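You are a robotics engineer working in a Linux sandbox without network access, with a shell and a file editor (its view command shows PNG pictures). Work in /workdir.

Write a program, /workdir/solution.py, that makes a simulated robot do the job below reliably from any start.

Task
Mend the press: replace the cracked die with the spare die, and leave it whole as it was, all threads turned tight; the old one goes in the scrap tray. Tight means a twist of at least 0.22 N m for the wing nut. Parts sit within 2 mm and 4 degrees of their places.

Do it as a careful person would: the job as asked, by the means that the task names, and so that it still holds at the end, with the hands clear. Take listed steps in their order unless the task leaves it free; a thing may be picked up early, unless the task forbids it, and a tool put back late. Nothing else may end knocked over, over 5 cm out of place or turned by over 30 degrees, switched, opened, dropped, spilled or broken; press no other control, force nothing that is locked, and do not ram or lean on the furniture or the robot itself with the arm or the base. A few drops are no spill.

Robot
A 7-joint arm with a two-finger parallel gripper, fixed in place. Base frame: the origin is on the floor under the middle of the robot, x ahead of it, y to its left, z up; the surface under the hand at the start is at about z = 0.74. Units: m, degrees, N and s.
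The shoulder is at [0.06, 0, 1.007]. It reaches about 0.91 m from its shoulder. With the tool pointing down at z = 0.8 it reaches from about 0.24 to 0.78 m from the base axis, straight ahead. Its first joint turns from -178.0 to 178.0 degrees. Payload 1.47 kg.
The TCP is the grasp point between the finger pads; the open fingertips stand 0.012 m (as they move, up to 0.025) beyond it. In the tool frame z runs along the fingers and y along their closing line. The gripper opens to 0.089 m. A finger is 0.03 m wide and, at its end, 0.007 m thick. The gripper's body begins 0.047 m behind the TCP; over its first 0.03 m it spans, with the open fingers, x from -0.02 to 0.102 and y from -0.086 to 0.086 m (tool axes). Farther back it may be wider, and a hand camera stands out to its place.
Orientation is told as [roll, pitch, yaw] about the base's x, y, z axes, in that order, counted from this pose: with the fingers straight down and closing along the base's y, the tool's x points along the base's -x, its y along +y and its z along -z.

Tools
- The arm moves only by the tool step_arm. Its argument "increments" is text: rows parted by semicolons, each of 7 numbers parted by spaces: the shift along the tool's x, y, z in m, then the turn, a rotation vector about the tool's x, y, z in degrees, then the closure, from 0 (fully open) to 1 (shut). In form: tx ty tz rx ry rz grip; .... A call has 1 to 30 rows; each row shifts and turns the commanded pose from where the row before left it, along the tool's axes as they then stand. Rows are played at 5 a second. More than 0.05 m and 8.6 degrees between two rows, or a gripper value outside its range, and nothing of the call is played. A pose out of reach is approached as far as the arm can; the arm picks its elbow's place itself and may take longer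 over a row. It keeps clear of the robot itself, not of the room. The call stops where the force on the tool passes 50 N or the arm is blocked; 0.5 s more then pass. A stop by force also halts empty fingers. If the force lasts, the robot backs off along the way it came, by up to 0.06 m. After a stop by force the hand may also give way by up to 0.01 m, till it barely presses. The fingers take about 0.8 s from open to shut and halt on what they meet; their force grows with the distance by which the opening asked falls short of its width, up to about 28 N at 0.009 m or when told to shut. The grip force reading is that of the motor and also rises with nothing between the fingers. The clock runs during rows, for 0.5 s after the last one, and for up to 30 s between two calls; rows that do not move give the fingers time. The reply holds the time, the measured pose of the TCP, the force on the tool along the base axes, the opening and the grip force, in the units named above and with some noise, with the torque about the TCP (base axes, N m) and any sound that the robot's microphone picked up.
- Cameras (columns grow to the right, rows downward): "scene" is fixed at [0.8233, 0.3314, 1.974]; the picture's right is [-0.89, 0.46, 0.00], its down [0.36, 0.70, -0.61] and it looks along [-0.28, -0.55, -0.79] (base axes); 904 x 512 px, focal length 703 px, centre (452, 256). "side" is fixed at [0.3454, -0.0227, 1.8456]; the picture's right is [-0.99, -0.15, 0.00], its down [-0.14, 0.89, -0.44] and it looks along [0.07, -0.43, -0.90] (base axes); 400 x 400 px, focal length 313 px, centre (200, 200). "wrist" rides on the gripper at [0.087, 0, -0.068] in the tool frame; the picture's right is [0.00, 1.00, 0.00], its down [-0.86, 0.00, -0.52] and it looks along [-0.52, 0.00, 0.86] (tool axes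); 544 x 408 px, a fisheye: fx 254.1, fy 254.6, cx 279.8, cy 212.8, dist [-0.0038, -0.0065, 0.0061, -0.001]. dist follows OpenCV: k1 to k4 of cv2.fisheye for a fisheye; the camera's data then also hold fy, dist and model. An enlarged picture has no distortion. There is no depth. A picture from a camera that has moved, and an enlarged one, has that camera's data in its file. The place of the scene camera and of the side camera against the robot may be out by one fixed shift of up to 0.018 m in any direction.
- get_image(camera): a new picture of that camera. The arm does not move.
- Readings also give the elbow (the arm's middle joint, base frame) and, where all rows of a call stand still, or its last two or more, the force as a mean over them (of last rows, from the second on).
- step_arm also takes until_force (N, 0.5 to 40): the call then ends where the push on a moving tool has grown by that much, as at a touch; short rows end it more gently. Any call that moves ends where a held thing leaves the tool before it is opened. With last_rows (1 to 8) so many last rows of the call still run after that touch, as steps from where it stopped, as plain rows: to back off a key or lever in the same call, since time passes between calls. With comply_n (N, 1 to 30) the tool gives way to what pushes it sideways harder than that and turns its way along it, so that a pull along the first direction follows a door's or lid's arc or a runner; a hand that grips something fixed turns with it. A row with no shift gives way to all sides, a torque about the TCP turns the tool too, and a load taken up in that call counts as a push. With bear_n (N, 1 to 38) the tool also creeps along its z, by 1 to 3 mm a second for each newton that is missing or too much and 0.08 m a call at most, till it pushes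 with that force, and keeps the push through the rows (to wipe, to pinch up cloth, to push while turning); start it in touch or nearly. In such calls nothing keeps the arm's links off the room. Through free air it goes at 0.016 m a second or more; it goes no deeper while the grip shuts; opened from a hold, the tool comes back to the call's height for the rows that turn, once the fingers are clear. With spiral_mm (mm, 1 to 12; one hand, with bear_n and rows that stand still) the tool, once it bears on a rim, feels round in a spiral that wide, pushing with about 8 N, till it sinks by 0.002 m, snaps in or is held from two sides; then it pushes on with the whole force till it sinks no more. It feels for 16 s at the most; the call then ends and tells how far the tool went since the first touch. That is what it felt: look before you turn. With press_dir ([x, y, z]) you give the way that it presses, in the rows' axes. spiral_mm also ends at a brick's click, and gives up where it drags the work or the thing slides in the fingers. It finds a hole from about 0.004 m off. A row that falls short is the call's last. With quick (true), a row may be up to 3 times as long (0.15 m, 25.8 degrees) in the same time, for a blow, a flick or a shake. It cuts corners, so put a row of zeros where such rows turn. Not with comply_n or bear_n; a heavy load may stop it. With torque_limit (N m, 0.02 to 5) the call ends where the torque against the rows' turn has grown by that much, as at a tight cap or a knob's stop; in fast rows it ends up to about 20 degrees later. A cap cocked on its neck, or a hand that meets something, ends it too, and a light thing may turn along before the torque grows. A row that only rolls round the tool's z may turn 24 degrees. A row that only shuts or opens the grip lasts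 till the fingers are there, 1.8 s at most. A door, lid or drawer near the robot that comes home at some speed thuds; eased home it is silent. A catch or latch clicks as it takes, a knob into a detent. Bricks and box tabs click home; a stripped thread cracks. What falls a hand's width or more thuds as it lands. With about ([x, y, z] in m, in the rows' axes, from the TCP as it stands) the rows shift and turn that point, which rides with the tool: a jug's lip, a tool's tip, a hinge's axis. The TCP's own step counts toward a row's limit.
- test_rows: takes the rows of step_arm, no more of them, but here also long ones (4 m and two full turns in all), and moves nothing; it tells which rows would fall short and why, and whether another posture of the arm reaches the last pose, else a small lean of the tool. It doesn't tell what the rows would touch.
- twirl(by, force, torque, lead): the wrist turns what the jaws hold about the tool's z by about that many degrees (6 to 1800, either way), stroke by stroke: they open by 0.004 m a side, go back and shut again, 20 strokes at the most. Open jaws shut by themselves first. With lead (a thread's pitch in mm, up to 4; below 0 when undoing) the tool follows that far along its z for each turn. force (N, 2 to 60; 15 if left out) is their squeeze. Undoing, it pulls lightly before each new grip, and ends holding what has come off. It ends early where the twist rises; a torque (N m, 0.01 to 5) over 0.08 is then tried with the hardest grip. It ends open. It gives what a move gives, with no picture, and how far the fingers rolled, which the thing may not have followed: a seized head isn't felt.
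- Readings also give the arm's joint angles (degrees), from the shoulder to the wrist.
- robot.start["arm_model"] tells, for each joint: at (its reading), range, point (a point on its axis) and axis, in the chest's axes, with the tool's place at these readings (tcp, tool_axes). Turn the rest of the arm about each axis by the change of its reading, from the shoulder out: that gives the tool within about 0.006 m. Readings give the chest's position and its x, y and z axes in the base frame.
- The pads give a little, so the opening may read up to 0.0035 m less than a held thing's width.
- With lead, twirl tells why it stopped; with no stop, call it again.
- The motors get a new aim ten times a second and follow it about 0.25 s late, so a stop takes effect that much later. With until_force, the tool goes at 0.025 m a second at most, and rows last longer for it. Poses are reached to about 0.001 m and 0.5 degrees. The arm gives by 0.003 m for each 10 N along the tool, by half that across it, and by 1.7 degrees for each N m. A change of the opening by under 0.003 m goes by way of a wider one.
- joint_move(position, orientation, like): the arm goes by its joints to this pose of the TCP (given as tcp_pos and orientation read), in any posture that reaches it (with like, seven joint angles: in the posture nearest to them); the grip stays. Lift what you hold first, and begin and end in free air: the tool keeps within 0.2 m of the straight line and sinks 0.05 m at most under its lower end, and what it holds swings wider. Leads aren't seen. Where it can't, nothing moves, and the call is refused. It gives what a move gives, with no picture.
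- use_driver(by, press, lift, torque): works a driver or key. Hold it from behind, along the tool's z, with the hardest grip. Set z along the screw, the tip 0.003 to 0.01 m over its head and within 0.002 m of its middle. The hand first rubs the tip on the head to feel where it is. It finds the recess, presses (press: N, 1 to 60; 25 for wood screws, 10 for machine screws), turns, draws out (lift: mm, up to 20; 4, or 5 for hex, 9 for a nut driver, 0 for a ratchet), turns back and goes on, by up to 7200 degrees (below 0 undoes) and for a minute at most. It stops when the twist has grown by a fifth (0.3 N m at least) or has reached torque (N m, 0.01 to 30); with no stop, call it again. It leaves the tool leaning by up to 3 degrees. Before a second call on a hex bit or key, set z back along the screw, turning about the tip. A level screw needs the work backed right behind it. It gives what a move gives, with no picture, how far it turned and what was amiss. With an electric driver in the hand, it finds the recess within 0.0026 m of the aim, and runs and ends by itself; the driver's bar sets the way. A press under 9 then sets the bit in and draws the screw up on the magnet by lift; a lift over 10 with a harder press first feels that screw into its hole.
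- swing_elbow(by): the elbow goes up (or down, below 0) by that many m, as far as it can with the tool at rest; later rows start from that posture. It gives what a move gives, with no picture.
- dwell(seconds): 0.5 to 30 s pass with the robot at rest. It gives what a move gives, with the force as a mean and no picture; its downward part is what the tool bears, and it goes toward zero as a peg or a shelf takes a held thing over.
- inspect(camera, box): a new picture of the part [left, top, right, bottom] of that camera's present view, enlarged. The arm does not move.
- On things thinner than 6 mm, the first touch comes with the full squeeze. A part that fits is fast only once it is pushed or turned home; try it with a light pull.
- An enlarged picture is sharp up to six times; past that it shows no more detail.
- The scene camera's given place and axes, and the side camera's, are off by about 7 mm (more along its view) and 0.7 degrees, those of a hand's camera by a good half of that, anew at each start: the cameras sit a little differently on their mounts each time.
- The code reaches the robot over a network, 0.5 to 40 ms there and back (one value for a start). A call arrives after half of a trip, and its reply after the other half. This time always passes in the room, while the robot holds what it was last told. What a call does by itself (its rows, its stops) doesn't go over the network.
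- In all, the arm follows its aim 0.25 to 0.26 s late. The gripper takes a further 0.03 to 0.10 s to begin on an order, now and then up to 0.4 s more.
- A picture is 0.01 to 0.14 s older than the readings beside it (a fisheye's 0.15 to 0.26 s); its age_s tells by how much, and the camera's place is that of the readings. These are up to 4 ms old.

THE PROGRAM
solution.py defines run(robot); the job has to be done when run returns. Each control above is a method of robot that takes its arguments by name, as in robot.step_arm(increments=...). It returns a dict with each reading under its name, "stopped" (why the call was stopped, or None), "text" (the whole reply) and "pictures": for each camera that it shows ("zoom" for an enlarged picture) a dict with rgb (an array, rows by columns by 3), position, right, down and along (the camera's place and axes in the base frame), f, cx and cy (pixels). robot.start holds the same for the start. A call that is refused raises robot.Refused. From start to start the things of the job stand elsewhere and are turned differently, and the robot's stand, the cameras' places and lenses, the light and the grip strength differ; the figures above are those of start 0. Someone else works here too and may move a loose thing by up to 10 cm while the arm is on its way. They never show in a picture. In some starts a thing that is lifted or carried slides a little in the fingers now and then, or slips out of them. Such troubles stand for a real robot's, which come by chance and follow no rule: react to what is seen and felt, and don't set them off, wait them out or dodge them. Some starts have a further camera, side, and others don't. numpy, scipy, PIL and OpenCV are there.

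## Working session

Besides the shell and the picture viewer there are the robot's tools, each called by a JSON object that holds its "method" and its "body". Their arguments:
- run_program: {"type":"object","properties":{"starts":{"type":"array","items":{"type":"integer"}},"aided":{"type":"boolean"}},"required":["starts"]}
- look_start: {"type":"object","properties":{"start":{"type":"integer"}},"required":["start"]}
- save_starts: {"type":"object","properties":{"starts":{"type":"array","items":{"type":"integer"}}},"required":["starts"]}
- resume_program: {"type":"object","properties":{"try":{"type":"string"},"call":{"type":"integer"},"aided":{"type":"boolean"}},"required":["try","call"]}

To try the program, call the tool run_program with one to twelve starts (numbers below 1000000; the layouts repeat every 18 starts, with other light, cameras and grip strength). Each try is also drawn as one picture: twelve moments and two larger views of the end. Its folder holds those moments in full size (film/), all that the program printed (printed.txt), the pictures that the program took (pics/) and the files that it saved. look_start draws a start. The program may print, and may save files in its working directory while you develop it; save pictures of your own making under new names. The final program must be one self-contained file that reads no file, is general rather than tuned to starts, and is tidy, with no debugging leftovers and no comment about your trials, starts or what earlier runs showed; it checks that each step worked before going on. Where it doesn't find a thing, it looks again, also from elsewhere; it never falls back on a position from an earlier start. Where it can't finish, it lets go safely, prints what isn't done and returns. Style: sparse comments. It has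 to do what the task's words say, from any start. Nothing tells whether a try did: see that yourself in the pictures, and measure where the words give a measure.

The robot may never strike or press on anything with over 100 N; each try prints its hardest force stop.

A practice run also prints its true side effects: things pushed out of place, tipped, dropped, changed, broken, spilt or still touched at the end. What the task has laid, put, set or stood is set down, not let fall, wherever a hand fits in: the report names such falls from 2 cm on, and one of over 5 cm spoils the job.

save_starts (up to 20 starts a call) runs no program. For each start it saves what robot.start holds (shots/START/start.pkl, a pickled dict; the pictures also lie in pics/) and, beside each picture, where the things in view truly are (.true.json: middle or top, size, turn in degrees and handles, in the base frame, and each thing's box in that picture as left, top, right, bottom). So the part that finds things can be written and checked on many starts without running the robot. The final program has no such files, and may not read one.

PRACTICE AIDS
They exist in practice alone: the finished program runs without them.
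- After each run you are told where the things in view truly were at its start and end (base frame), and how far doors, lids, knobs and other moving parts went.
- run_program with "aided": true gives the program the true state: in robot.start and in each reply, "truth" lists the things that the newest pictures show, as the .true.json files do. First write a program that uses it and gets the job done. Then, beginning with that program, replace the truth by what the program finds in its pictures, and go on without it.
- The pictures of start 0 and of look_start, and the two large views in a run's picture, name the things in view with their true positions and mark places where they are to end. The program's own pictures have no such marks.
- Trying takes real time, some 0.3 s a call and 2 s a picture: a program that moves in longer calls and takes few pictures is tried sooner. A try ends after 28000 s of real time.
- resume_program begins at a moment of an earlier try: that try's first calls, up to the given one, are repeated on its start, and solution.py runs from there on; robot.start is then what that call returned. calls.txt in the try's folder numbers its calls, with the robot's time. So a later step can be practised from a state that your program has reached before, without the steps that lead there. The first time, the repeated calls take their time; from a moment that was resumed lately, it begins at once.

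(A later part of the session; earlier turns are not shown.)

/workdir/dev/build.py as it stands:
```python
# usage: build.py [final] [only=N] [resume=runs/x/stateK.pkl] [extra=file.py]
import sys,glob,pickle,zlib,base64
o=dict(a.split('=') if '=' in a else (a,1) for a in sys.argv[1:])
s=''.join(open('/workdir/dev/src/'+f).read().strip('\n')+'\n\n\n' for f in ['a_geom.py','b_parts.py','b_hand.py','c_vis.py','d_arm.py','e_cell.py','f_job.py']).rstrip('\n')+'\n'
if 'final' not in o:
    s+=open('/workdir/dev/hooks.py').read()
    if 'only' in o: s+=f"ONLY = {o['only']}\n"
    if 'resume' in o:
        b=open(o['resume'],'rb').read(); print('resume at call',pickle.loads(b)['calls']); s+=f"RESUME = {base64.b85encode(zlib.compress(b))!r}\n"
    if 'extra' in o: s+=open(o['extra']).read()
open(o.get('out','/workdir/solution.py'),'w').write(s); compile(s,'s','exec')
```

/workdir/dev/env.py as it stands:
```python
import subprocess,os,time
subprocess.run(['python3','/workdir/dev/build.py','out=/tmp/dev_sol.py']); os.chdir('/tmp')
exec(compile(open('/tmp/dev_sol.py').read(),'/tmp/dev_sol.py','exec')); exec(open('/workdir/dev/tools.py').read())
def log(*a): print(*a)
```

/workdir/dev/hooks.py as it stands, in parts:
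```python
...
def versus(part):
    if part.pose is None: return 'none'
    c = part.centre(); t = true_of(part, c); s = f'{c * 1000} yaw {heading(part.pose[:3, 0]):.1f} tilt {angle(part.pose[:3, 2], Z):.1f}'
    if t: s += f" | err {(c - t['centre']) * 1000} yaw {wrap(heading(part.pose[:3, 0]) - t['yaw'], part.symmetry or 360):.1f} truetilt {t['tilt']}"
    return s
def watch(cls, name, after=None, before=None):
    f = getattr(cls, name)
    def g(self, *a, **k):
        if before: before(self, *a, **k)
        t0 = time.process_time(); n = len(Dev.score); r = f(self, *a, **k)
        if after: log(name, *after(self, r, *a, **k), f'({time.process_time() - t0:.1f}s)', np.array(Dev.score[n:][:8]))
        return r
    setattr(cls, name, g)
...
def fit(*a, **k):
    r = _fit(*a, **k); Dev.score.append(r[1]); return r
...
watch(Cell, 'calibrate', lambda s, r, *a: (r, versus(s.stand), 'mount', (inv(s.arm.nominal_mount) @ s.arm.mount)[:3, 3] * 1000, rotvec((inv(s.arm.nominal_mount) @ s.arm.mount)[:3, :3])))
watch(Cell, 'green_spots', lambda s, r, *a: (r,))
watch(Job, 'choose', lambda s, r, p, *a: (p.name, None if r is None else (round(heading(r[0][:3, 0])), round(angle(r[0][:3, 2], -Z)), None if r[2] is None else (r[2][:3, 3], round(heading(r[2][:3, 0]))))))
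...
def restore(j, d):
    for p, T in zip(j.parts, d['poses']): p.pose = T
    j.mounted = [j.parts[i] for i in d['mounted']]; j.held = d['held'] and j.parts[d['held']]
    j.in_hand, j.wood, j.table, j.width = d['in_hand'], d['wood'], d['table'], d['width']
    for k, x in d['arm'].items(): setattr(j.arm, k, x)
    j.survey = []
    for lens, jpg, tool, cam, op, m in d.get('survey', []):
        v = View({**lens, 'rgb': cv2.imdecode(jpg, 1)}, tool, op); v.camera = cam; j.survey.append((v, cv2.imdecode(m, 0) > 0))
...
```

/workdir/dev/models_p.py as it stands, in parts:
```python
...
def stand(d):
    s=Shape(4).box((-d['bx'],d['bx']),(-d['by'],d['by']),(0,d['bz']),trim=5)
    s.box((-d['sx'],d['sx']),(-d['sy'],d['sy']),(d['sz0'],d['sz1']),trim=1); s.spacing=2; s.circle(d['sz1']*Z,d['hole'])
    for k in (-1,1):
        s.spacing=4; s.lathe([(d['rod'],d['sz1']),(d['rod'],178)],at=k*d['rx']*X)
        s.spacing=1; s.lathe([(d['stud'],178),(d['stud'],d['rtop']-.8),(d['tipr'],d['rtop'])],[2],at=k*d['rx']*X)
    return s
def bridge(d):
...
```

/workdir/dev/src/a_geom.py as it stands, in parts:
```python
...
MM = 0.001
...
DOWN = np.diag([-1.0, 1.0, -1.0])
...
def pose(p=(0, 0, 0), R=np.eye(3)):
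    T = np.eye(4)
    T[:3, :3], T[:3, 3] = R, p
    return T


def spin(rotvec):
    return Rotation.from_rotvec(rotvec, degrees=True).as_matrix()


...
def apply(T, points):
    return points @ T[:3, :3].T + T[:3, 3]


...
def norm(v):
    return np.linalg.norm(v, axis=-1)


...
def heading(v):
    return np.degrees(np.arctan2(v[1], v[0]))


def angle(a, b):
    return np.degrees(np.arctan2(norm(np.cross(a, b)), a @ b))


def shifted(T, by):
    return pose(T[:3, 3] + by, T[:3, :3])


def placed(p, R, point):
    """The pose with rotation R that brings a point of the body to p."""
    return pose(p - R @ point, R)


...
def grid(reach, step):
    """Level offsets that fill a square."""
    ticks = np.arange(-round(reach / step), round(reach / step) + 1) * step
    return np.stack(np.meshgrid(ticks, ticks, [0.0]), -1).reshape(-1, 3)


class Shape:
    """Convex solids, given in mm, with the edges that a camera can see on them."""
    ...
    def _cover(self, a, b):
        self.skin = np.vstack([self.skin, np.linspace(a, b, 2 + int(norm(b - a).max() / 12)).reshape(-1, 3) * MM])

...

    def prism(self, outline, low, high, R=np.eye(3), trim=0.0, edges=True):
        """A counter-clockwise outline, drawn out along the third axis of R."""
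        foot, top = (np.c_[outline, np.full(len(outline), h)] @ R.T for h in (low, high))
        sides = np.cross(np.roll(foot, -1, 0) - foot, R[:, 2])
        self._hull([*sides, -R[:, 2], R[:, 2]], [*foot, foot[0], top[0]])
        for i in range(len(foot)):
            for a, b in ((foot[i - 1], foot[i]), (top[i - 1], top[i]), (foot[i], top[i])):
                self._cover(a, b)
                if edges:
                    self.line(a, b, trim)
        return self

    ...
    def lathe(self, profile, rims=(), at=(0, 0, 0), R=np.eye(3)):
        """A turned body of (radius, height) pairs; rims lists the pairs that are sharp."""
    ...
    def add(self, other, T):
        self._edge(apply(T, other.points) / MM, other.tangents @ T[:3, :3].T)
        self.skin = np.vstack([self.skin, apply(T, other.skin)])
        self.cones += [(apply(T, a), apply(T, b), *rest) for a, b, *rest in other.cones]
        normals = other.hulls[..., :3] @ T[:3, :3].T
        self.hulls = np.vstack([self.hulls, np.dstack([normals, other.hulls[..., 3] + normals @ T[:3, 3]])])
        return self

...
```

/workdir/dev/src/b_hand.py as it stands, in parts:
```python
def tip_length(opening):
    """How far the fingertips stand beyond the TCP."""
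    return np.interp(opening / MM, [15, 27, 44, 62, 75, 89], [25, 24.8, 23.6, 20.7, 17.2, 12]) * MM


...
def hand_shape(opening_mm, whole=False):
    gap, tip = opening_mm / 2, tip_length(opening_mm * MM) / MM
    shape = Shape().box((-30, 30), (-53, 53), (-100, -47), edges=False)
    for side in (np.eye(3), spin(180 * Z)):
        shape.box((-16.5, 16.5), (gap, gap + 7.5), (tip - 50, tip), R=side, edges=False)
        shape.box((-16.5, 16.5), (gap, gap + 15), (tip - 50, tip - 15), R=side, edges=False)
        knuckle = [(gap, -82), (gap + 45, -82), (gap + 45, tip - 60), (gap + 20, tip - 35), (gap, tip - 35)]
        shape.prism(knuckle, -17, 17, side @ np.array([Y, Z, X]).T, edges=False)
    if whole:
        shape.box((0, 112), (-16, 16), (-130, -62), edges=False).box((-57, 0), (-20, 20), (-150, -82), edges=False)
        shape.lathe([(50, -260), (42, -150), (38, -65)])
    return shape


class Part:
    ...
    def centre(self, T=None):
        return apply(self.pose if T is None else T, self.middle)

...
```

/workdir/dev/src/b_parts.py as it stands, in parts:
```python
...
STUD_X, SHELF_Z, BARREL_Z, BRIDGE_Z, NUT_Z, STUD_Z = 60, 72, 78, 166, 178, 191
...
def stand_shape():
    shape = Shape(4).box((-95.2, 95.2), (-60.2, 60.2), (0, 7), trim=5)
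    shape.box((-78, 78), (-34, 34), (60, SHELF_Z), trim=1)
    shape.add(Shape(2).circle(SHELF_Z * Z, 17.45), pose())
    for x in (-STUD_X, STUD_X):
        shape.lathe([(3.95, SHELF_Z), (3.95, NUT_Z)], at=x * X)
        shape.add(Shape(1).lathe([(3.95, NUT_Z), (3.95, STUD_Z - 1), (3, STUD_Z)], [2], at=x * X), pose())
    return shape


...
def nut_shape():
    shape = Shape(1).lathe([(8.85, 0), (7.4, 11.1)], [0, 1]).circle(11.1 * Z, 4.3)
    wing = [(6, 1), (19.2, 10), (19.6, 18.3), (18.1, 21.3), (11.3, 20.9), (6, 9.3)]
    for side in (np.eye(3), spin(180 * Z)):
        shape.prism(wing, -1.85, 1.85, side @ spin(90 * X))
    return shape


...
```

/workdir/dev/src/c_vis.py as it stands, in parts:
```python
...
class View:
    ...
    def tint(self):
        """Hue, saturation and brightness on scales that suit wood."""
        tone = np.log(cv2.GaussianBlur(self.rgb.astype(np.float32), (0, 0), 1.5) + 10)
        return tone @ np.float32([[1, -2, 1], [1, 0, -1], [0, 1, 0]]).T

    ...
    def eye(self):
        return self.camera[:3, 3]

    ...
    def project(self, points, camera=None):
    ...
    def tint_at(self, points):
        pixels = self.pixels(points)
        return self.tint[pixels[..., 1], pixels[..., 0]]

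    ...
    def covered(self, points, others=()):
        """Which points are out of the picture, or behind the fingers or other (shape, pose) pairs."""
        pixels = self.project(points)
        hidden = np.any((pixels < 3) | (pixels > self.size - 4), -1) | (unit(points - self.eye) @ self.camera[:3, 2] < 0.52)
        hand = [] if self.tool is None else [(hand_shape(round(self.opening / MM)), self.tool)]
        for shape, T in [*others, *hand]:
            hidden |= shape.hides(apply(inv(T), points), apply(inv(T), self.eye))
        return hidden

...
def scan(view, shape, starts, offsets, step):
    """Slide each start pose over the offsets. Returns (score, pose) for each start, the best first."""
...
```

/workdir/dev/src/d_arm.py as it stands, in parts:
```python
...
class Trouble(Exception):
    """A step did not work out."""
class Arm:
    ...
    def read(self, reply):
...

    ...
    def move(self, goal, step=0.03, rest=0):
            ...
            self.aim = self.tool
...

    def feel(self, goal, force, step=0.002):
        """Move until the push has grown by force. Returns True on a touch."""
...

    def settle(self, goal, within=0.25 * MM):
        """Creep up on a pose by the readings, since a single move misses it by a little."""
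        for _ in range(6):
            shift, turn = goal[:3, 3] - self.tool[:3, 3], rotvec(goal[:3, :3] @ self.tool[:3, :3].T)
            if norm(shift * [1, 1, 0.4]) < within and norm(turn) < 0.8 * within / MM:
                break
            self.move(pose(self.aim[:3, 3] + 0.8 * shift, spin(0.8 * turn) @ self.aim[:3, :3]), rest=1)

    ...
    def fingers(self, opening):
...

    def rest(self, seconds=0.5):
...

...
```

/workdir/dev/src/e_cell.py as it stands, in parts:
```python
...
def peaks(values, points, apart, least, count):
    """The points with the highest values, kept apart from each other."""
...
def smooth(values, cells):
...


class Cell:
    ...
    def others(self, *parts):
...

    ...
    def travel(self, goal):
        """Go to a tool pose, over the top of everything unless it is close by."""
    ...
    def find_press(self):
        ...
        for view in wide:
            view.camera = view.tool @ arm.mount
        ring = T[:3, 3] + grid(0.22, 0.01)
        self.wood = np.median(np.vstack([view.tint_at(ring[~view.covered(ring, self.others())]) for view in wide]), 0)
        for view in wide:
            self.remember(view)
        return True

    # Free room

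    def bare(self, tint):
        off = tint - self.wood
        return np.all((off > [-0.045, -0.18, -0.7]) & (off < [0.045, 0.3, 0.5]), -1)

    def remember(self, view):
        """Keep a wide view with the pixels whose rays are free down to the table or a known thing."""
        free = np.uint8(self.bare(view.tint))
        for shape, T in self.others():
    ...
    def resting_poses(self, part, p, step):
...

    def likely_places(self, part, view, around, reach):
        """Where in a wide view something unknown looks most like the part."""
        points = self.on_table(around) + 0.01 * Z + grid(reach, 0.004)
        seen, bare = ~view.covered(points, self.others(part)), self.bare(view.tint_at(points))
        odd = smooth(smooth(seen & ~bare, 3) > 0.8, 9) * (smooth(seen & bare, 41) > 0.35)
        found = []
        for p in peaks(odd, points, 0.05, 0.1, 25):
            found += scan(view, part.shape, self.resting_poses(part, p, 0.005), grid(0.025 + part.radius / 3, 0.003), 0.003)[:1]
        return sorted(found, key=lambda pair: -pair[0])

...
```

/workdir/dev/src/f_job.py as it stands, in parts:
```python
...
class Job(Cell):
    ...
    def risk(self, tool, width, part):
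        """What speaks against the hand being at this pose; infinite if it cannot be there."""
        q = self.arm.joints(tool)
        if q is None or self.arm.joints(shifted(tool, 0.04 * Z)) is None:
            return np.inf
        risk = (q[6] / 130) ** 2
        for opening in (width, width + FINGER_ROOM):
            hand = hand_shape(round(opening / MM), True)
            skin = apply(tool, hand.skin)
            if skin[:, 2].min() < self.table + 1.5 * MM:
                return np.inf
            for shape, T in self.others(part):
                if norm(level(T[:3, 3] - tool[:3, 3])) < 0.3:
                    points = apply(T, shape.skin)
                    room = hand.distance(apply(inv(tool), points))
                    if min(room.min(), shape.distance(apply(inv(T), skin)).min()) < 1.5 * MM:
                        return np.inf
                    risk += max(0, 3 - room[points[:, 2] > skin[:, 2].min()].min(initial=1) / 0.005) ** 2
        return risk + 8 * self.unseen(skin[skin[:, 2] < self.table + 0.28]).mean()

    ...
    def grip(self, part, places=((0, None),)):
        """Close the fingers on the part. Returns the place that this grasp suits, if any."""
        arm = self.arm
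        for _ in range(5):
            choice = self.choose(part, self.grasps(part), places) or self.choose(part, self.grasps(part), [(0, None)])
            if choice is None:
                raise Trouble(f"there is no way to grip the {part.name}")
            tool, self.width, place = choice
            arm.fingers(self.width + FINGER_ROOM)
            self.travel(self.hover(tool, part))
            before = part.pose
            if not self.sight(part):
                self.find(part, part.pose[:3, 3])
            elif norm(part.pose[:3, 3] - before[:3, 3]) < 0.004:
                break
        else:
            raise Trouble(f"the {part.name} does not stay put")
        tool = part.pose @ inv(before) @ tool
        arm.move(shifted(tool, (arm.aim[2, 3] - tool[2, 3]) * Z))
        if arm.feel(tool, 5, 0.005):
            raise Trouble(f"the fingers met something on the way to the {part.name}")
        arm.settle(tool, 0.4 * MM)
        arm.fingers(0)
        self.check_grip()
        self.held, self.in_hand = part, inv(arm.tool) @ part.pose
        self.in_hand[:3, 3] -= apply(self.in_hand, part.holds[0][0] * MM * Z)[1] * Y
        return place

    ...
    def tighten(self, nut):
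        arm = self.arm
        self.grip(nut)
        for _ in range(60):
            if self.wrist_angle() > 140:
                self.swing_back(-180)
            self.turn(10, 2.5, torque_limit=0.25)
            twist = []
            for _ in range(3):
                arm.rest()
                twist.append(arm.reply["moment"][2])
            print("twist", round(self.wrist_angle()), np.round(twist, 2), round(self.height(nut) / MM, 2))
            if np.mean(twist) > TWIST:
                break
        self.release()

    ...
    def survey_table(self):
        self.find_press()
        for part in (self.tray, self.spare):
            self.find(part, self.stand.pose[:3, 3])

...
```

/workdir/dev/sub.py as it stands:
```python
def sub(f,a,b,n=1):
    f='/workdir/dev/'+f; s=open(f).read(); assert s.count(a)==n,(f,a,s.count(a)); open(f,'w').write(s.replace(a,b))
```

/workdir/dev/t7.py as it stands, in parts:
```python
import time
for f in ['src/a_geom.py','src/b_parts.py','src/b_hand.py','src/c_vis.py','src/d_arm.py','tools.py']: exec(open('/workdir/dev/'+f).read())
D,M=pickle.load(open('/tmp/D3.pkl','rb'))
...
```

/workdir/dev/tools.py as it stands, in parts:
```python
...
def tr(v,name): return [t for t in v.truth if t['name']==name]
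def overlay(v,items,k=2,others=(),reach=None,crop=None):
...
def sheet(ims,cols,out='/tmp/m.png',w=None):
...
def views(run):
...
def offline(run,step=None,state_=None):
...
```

View /tmp/m.png

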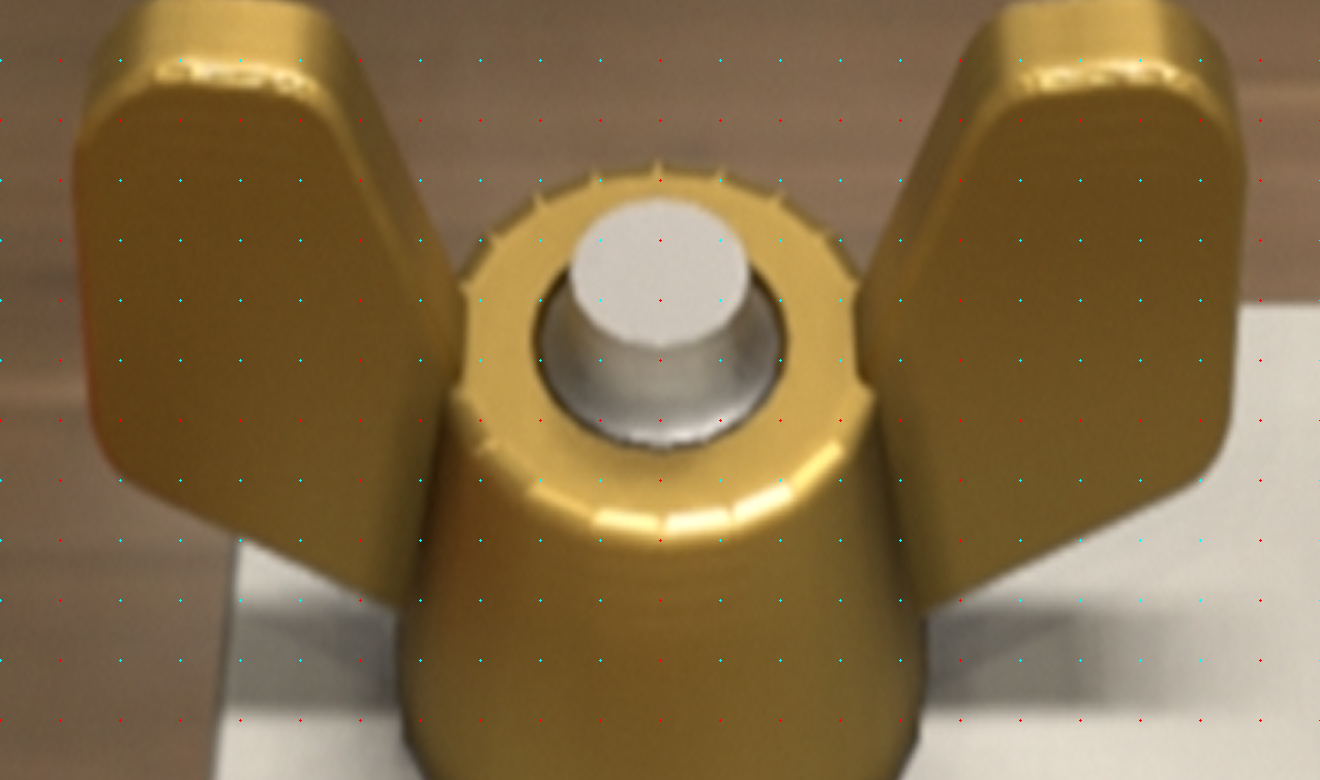

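```bash
cd /workdir/dev; python3 - <<'EOF'
exec(open('sub.py').read())
sub('src/a_geom.py','''trim=0.0, edges=True):
        """A counter-clockwise outline, drawn out along the third axis of R."""''','''trim=0.0, edges=3):
        """A counter-clockwise outline, drawn out along the third axis of R; edges=2 rounds its corners."""''')
sub('src/a_geom.py','''            for a, b in ((foot[i - 1], foot[i]), (top[i - 1], top[i]), (foot[i], top[i])):
                self._cover(a, b)
                if edges:
''','''            for k, (a, b) in enumerate(((foot[i - 1], foot[i]), (top[i - 1], top[i]), (foot[i], top[i]))):
                self._cover(a, b)
                if k < edges:
''')
import re
for f in ('src/b_parts.py','src/b_hand.py'):
    s=open(f).read(); open(f,'w').write(s.replace('edges=False','edges=0'))
sub('src/b_parts.py','''    wing = [(6, 1), (19.2, 10), (19.6, 18.3), (18.1, 21.3), (11.3, 20.9), (6, 9.3)]
    for side in (np.eye(3), spin(180 * Z)):
        shape.prism(wing, -1.85, 1.85, side @ spin(90 * X))
''','''    wing = [(6.5, 2.6), (18, 8.1), (19.1, 10), (19.5, 18.7), (18.6, 20.8), (16.7, 21.7), (12.3, 21.3), (10.6, 20), (6.5, 11)]
    for side in (np.eye(3), spin(180 * Z)):
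        shape.prism(wing, -1.95, 1.95, side @ spin(90 * X), edges=2)
        for corner in ((16.2, 0, 10.4), (16.5, 0, 18.7)):
            shape.add(Shape(0.5).lathe([(3, -1.5), (3, 1.5)], at=side @ corner, R=spin(90 * X)), pose())
''')
sub('src/b_parts.py','[(3.95, NUT_Z), (3.95, STUD_Z - 1), (3, STUD_Z)], [2]','[(3.95, NUT_Z), (3.95, STUD_Z - 3), (3, STUD_Z - 1.8), (2.9, STUD_Z)], [3]')
sub('src/b_hand.py','[25, 24.8, 23.6, 20.7, 17.2, 12]','[24.4, 24.6, 23.5, 20.7, 17.2, 12]')
sub('src/c_vis.py','''        hand = [] if self.tool is None else [(hand_shape(round(self.opening / MM)), self.tool)]
''','''        hand = [] if self.tool is None else [(hand_shape(round(self.opening / MM) * (self.opening > 0.008)), self.tool)]
''')
sub('src/f_job.py','.min()) < 1.5 * MM:','.min()) < 0.6 * MM:')
sub('src/d_arm.py','''        for _ in range(6):
            shift, turn''','''        for _ in range(3):
            shift, turn''')
sub('src/d_arm.py','within=0.25 * MM','within=0.4 * MM')
sub('src/d_arm.py','norm(turn) < 0.8 * within / MM','norm(turn) < within / MM')
sub('src/d_arm.py','self.aim[:3, 3] + 0.8 * shift, spin(0.8 * turn)','self.aim[:3, 3] + 0.5 * shift, spin(0.5 * turn)')
sub('src/f_job.py','arm.settle(tool, 0.4 * MM)','arm.settle(tool, 0.7 * MM)')
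sub('src/e_cell.py','''    # Free room
''','''    def feel_height(self):
        """Touch the top of the bridge, as the camera judges heights less well than the rest."""
        arm, top = self.arm, apply(self.bridge.pose, self.bridge.shape.skin[:, 2].max() * Z)
        goal = pose(top + tip_length(0) * Z, spin((heading(top - arm.shoulder) + 180) * Z) @ DOWN)
        arm.fingers(0)
        self.travel(shifted(goal, 0.012 * Z))
        if not arm.feel(shifted(goal, -0.008 * Z), 2):
            raise Trouble("the top of the press was not felt")
        error = (arm.tool[2, 3] - goal[2, 3]) * Z
        arm.move(shifted(goal, 0.02 * Z))
        arm.mount, self.table = shifted(arm.mount, -error), self.table + error[2]
        for part in (self.stand, *self.mounted):
            part.pose = shifted(part.pose, error)
        for view, _ in self.survey:
            view.camera = view.tool @ arm.mount

    # Free room
''')
sub('src/e_cell.py','''        seen, bare = ~view.covered(points, self.others(part)), self.bare(view.tint_at(points))
        odd = smooth(smooth(seen & ~bare, 3) > 0.8, 9) * (smooth(seen & bare, 41) > 0.35)
        found = []
        for p in peaks(odd, points, 0.05, 0.1, 25):
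            found += scan(view, part.shape, self.resting_poses(part, p, 0.005), grid(0.025 + part.radius / 3, 0.003), 0.003)[:1]
''','''        seen, tint = ~view.covered(points, self.others(part)), view.tint_at(points)
        if part is self.tray:
            spots = peaks(smooth(seen & (tint[:, 0] - self.wood[0] > 0.3), 31), points, 0.12, 0.2, 3)
        else:
            odd = smooth(smooth(seen & ~self.bare(tint), 3) > 0.8, 9) * (smooth(seen & self.bare(tint), 41) > 0.35)
            spots = peaks(odd, points, 0.05, 0.1, 25)
        found = []
        for p in spots:
            found += scan(view, part.shape, self.resting_poses(part, p, 0.005), grid(0.025 + part.radius / 3, 0.003), 0.003)[:1]
''')
sub('src/f_job.py','''        self.find_press()
''','''        self.find_press()
        self.feel_height()
''')
sub('hooks.py','''watch(Cell, 'green_spots\'''','''watch(Cell, 'feel_height', lambda s, r: (s.table, versus(s.stand)))
watch(Cell, 'green_spots\'''')
EOF
cat > /tmp/t.py <<'EOF'
exec(open('/workdir/dev/env.py').read())
ims=[]
for run in ['018_start18','018_start25','018_start30','018_start32']:
    vs=views(run); j=offline('019_start25',1); st=vs[-1].state; restore(j,st)
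    tray=j.tray.pose; j.tray.pose=None; j.spare.pose=None
    for v in vs:
        if v.lens.get('model')=='fisheye':
            v.camera=v.tool@j.arm.mount
            t0=time.time(); r=j.likely_places(j.tray,v,j.stand.pose[:3,3],0.45)
            print(run,v.call,v.covered(tray[None,:3,3]),v.tint_at(tray[:3,3])-j.wood,[(round(float(s),2),np.round((T[:2,3]-tray[:2,3])*1000)) for s,T in r],round(time.time()-t0,1))
vs=views('019_start25')
j=offline('019_start25',1); nut=j.nuts[0]
for v in vs:
    if v.call in (27,90,95):
        v.lens={**v.lens,'f':v.lens['f']*.6,'cx':(v.lens['cx']+.5)*.6-.5,'cy':(v.lens['cy']+.5)*.6-.5}; v.rgb=cv2.resize(v.rgb,None,fx=.6,fy=.6,interpolation=cv2.INTER_AREA)
        t=min(tr(v,'wing nut'),key=lambda t:norm(np.array(t['centre'])-v.tool[:3,3]))
        T=placed(np.array(t['centre']),spin(t['yaw']*Z),nut.middle)
        T,s=fit([v],nut.shape,T,(2,2,2,2,2,2)); print(s,(nut.centre(T)-t['centre'])*1000,angle(T[:3,2],Z))
        c=v.project(nut.centre(T)).astype(int)
        ims.append(overlay(v,[(nut.shape,T)],k=3,crop=(c[0]-70,c[1]-130,c[0]+70,c[1]+130)))
sheet(ims,3)
EOF
python3 /tmp/t.py | grep -v ^likely
```

```text
018_start18 3 [False] [ 0.85  0.71 -0.51] [(0.58, array([ 4., -1.]))] 1.2
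018_start18 6 [False] [ 0.01 -0.32  0.28] [(0.28, array([-0., -0.]))] 1.2
018_start18 10 [False] [ 0.87  0.73 -0.56] [(0.56, array([ 4., -1.]))] 1.1
018_start18 14 [False] [ 0.81  0.64 -0.46] [(0.58, array([-1.,  1.]))] 1.2
018_start18 18 [False] [ 0.72  0.45 -0.27] [(0.71, array([-1., -2.]))] 1.2
018_start18 22 [False] [ 0.88  0.77 -0.55] [(0.59, array([ 3., -1.]))] 1.2
018_start25 3 [False] [ 0.88  0.75 -0.63] [(0.53, array([3., 7.]))] 1.2
018_start25 6 [False] [-0.11  0.23  0.09] [(0.35, array([  10., -119.]))] 1.1
018_start25 10 [False] [ 0.84  0.72 -0.4 ] [(0.52, array([4., 5.]))] 1.1
018_start25 14 [False] [ 0.79  0.61 -0.45] [(0.58, array([-1.,  3.]))] 1.1
018_start25 18 [False] [ 0.77  0.53 -0.31] [(0.65, array([ 3., -0.]))] 1.6
018_start25 22 [False] [ 0.01 -0.33  0.11] [(0.34, array([-26., -17.]))] 1.4
018_start30 3 [False] [ 0.86  0.73 -0.55] [(0.62, array([ 4., -1.]))] 1.3
018_start30 6 [False] [-0.01 -0.3   0.46] [(0.33, array([-3.,  1.]))] 1.2
018_start30 10 [False] [ 0.87  0.72 -0.56] [(0.62, array([ 4., -2.]))] 1.2
018_start30 14 [False] [ 0.79  0.62 -0.49] [(0.59, array([-0., -2.]))] 1.2
018_start30 18 [False] [ 0.74  0.5  -0.19] [(0.72, array([ 2., -5.]))] 1.2
018_start30 22 [False] [ 0.89  0.8  -0.47] [(0.59, array([ 6., -1.]))] 1.2
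018_start32 3 [False] [ 0.88  0.74 -0.63] [(0.55, array([4., 0.]))] 1.1
018_start32 6 [False] [ 0.02 -0.25  0.19] [(0.3, array([-6., 40.]))] 1.1
018_start32 10 [False] [ 0.85  0.73 -0.48] [(0.55, array([1., 1.]))] 1.1
018_start32 14 [False] [ 0.8   0.6  -0.51] [(0.59, array([-1.,  1.]))] 1.1
018_start32 18 [False] [ 0.88  0.82 -0.48] [(0.46, array([3., 0.]))] 1.3
018_start32 24 [False] [ 0.8   0.61 -0.63] [(0.47, array([1., 3.]))] 1.1
018_start32 28 [False] [-0.17  0.28  0.41] [(0.42, array([2., 0.]))] 1.3
0.7044227209162862 [-0.16 -0.4   1.61] 0.2680160265228541
0.705778895657068 [-0.58 -0.25  0.6 ] 0.9638107970719144
0.7308466149223798 [-0.4  -0.59  0.93] 0.7242112672836831
```

View /tmp/m.png

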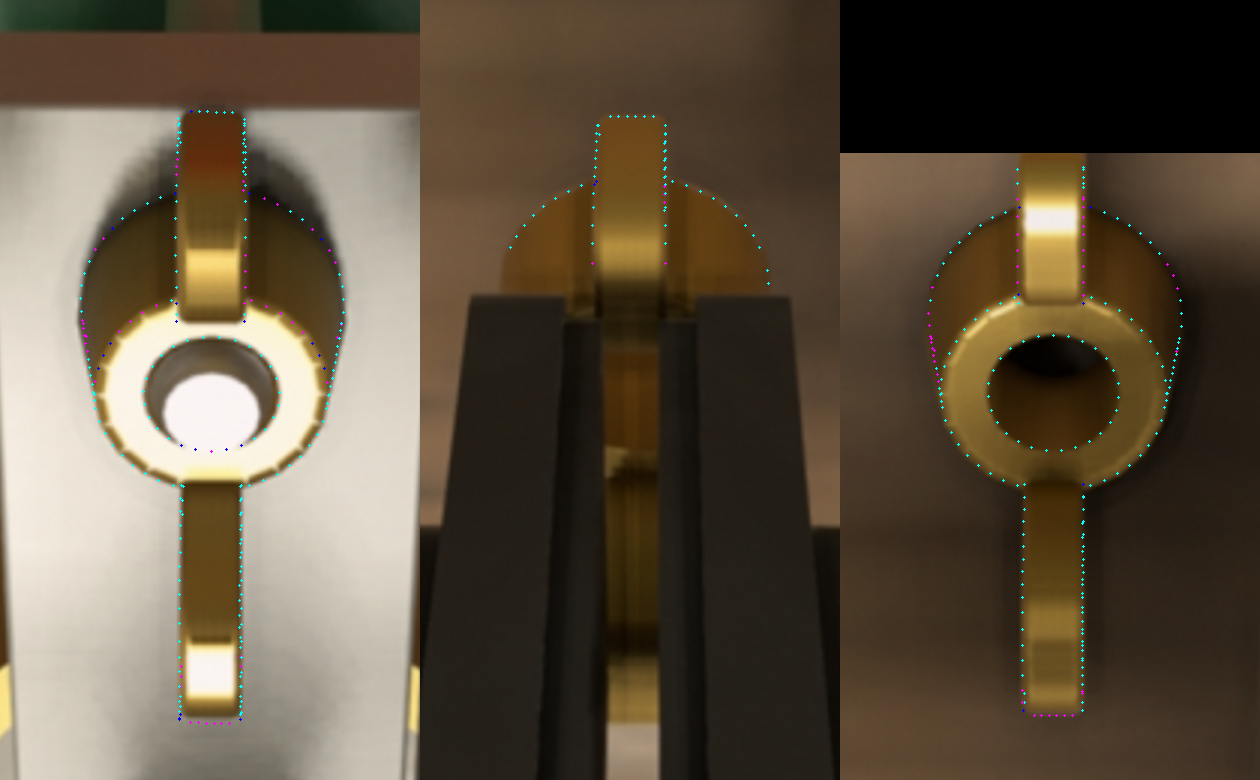

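```bash
cd /workdir; python3 dev/build.py
```

```text
(no output)
```

{"method": "run_program", "body": {"starts": [18,25,32,41], "aided": true}}

```text
start 18: the program ran to its end; ended at 673 s after 432 calls; force stops 0; side effects: press nut is still touched; picture: runs/022_start18/film.png
truly, at the start (base frame, m): spare die middle [0.519, -0.54, 0.751], turned -83.0 degrees; brass barrel middle [0.332, -0.481, 0.862], turned -135.0 degrees; press bridge middle [0.332, -0.481, 0.936], turned -135.0 degrees; wing nut middle [0.375, -0.438, 0.929], turned -135.0 degrees; wing nut middle [0.29, -0.523, 0.929], turned -135.0 degrees; scrap tray top [0.173, -0.633, 0.744], turned -135.0 degrees; press stand middle [0.332, -0.481, 0.836], turned -135.0 degrees; scrap tray middle [0.173, -0.633, 0.755], turned -135.0 degrees
truly, at the end (base frame, m): spare die middle [0.332, -0.48, 0.815], turned -135.0 degrees; brass barrel middle [0.331, -0.48, 0.862], turned -49.0 degrees; press bridge middle [0.332, -0.48, 0.936], turned -135.0 degrees; wing nut middle [0.374, -0.438, 0.934], turned 155.0 degrees; wing nut middle [0.29, -0.523, 0.929], turned 89.0 degrees; cracked die middle [0.174, -0.633, 0.755], turned -120.0 degrees; scrap tray top [0.173, -0.633, 0.744], turned -135.0 degrees; press stand middle [0.332, -0.48, 0.836], turned -135.0 degrees; scrap tray middle [0.173, -0.633, 0.755], turned -135.0 degrees
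FAILED step 10 Trouble('the second wing nut does not take the thread') 432 672.6

start 25: the program ran to its end; ended at 497 s after 308 calls; force stops 0; side effects: press nut is still touched; picture: runs/022_start25/film.png
truly, at the start (base frame, m): spare die middle [0.442, 0.239, 0.751], turned -84.0 degrees; brass barrel middle [0.525, 0.045, 0.862], turned -90.0 degrees; press bridge middle [0.525, 0.045, 0.936], turned -90.0 degrees; wing nut middle [0.525, 0.105, 0.929], turned -90.0 degrees; wing nut middle [0.525, -0.015, 0.929], turned -90.0 degrees; scrap tray top [0.52, -0.175, 0.744], turned -90.0 degrees; press stand middle [0.525, 0.045, 0.836], turned -90.0 degrees
truly, at the end (base frame, m): spare die middle [0.525, 0.045, 0.815], turned -150.0 degrees; brass barrel middle [0.525, 0.045, 0.862], turned -97.0 degrees; press bridge middle [0.525, 0.045, 0.936], turned -90.0 degrees; wing nut middle [0.364, -0.035, 0.751], turned 180.0 degrees; wing nut middle [0.527, -0.016, 0.943], turned 90.0 degrees; cracked die middle [0.521, -0.178, 0.755], turned -180.0 degrees; scrap tray top [0.52, -0.175, 0.744], turned -90.0 degrees; press stand middle [0.525, 0.045, 0.836], turned -90.0 degrees; scrap tray middle [0.52, -0.175, 0.755], turned -90.0 degrees
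FAILED step 9 Trouble('the arm fell short of its aim') 308 497.1

start 32: the program ran to its end; ended at 1651 s after 1318 calls; force stops 0; side effects: none; picture: runs/022_start32/film.png
truly, at the start (base frame, m): spare die middle [0.517, -0.319, 0.751], turned 18.0 degrees; brass barrel middle [0.438, -0.446, 0.862], turned -135.0 degrees; press bridge middle [0.438, -0.446, 0.936], turned -135.0 degrees; wing nut middle [0.481, -0.403, 0.929], turned -135.0 degrees; wing nut middle [0.396, -0.488, 0.929], turned -135.0 degrees; scrap tray top [0.279, -0.598, 0.744], turned -135.0 degrees
truly, at the end (base frame, m): spare die middle [0.439, -0.444, 0.815], turned -15.0 degrees; brass barrel middle [0.439, -0.444, 0.862], turned -131.0 degrees; press bridge middle [0.438, -0.445, 0.937], turned -135.0 degrees; wing nut middle [0.481, -0.401, 0.93], turned 46.0 degrees; wing nut middle [0.396, -0.487, 0.928], turned 175.0 degrees; cracked die middle [0.279, -0.598, 0.755], turned -120.0 degrees; scrap tray top [0.279, -0.598, 0.744], turned -135.0 degrees; press stand middle [0.438, -0.444, 0.836], turned -135.0 degrees; scrap tray middle [0.279, -0.598, 0.755], turned -135.0 degrees; leaflet middle [0.892, -0.404, 0.873], turned -118.0 degrees
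7 0.19] 2.8
twist -41 [0.15 0.1  0.11] 2.8
twist -41 [0.21 0.2  0.17] 2.8
twist -41 [0.16 0.16 0.16] 2.8
twist -40 [0.08 0.08 0.12] 2.8
twist -40 [0.11 0.12 0.12] 2.8
twist -40 [0.16 0.18 0.16] 2.9
twist -40 [0.07 0.12 0.09] 2.9
twist -40 [0.17 0.12 0.15] 2.9
twist -40 [0.15 0.12 0.13] 2.9
twist -39 [0.15 0.2  0.14] 2.9
twist -39 [0.18 0.17 0.2 ] 2.9
twist -39 [0.23 0.22 0.25] 2.9
twist -39 [0.28 0.25 0.25] 2.9
twist -38 [0.33 0.35 0.33] 2.9
twist 29 [-0.05 -0.04 -0.06] 2.02
twist 30 [-0.04 -0.06 -0.04] 2.02
twist 31 [-0.05 -0.07 -0.04] 2.02
twist 32 [ 0.01 -0.06 -0.05] 2.02
twist 33 [-0.05 -0.05 -0.02] 2.02
twist 34 [-0.08 -0.02 -0.04] 2.02
twist 35 [-0.03 -0.09 -0.05] 2.02
twist 36 [-0.03 -0.06 -0.04] 2.02
twist 37 [-0.06 -0.11 -0.09] 2.02
twist 38 [-0.13 -0.08 -0.1 ] 1.92
twist 40 [-0.02 -0.01 -0.02] 1.92
twist 41 [-0.08 -0.03 -0.05] 1.92
twist 42 [-0.06 -0.01 -0.03] 1.92
twist 43 [-0.03 -0.02 -0.07] 1.92
twist 44 [-0.11 -0.05 -0.04] 1.92
twist 45 [-0.07  0.   -0.05] 1.92
twist 46 [-0.02 -0.05 -0.05] 1.92
twist 47 [-0.06 -0.04 -0.05] 1.92
twist 48 [-0.1  -0.05 -0.06] 1.92
twist 48 [-0.08 -0.04 -0.02] 1.92
twist 49 [-0.05 -0.07  0.03] 1.92
twist 50 [-0.03 -0.08 -0.07] 1.92
twist 51 [-0.06 -0.03 -0.09] 1.92
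twist 52 [-0.05 -0.04 -0.06] 1.92
twist 53 [-0.04 -0.01 -0.01] 1.92
twist 54 [-0.01 -0.05  0.01] 1.82
twist 55 [-0.08 -0.08 -0.1 ] 1.82
twist 56 [-0.09 -0.08  0.01] 1.82
twist 57 [ 0.03 -0.07 -0.07] 1.82
twist 58 [-0.01 -0.08  0.05] 1.82
twist 59 [-0.05 -0.01 -0.02] 1.82
twist 60 [-0.04 -0.07 -0.04] 1.82
twist 61 [ 0.01 -0.1  -0.06] 1.82
twist 62 [-0.08 -0.09 -0.11] 1.82
twist 63 [-0.01  0.02 -0.06] 1.82
twist 64 [-0.04 -0.07 -0.08] 1.82
twist 65 [ 0.02 -0.07  0.06] 1.82
twist 65 [ 0.02 -0.1  -0.04] 1.82
twist 66 [-0.06 -0.04  0.  ] 1.82
twist 67 [-0.05 -0.03 -0.01] 1.82
twist 68 [-0.04 -0.04 -0.03] 1.82
twist 69 [-0.05  0.   -0.01] 1.82
twist 70 [-0.03 -0.01  0.  ] 1.82
twist 71 [-0.06 -0.12 -0.07] 1.82
twist 72 [-0.08 -0.06  0.02] 1.82
twist 73 [-0.07 -0.05  0.03] 1.82
twist 73 [-0.06 -0.09 -0.01] 1.82
twist 74 [0.03 0.01 0.01] 1.82
twist 75 [-0.07  0.01 -0.07] 1.82
twist 76 [-0.09 -0.01  0.02] 1.82
twist 77 [-0.02 -0.03 -0.07] 1.82
twist 78 [-0.08 -0.05 -0.01] 1.82
twist 79 [-0.06 -0.03  0.03] 1.82
twist 79 [ 0.01 -0.03 -0.07] 1.82
twist 80 [-0.06 -0.1   0.05] 1.82
twist 81 [-0.1  -0.03 -0.02] 1.82
twist 82 [-0.03  0.01 -0.07] 1.82
twist 83 [-0.08 -0.06  0.05] 1.82
twist 84 [-0.03 -0.05  0.  ] 1.82
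twist 85 [-0.08 -0.07 -0.06] 1.82
done 1318 1651.0

start 41: the program ran to its end; ended at 472 s after 291 calls; force stops 0; side effects: none; picture: runs/022_start41/film.png
truly, at the start (base frame, m): spare die middle [0.692, -0.288, 0.751], turned 108.0 degrees; brass barrel middle [0.474, -0.41, 0.862], turned -135.0 degrees; press bridge middle [0.474, -0.41, 0.936], turned -135.0 degrees; wing nut middle [0.516, -0.368, 0.929], turned -135.0 degrees; wing nut middle [0.431, -0.453, 0.929], turned -135.0 degrees; scrap tray top [0.315, -0.562, 0.744], turned -135.0 degrees; press stand middle [0.474, -0.41, 0.836], turned -135.0 degrees
truly, at the end (base frame, m): spare die middle [0.473, -0.41, 0.815], turned 165.0 degrees; brass barrel middle [0.474, -0.409, 0.862], turned -137.0 degrees; press bridge middle [0.473, -0.41, 0.936], turned -135.0 degrees; wing nut middle [0.414, -0.24, 0.751], turned 120.0 degrees; wing nut middle [0.293, -0.255, 0.751], turned 116.0 degrees; cracked die middle [0.315, -0.563, 0.755], turned 135.0 degrees; scrap tray top [0.315, -0.562, 0.744], turned -135.0 degrees; press stand middle [0.474, -0.41, 0.836], turned -135.0 degrees; scrap tray middle [0.315, -0.562, 0.755], turned -135.0 degrees
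FAILED step 9 Trouble('there is no way to grip the first wing nut') 291 469.5
```

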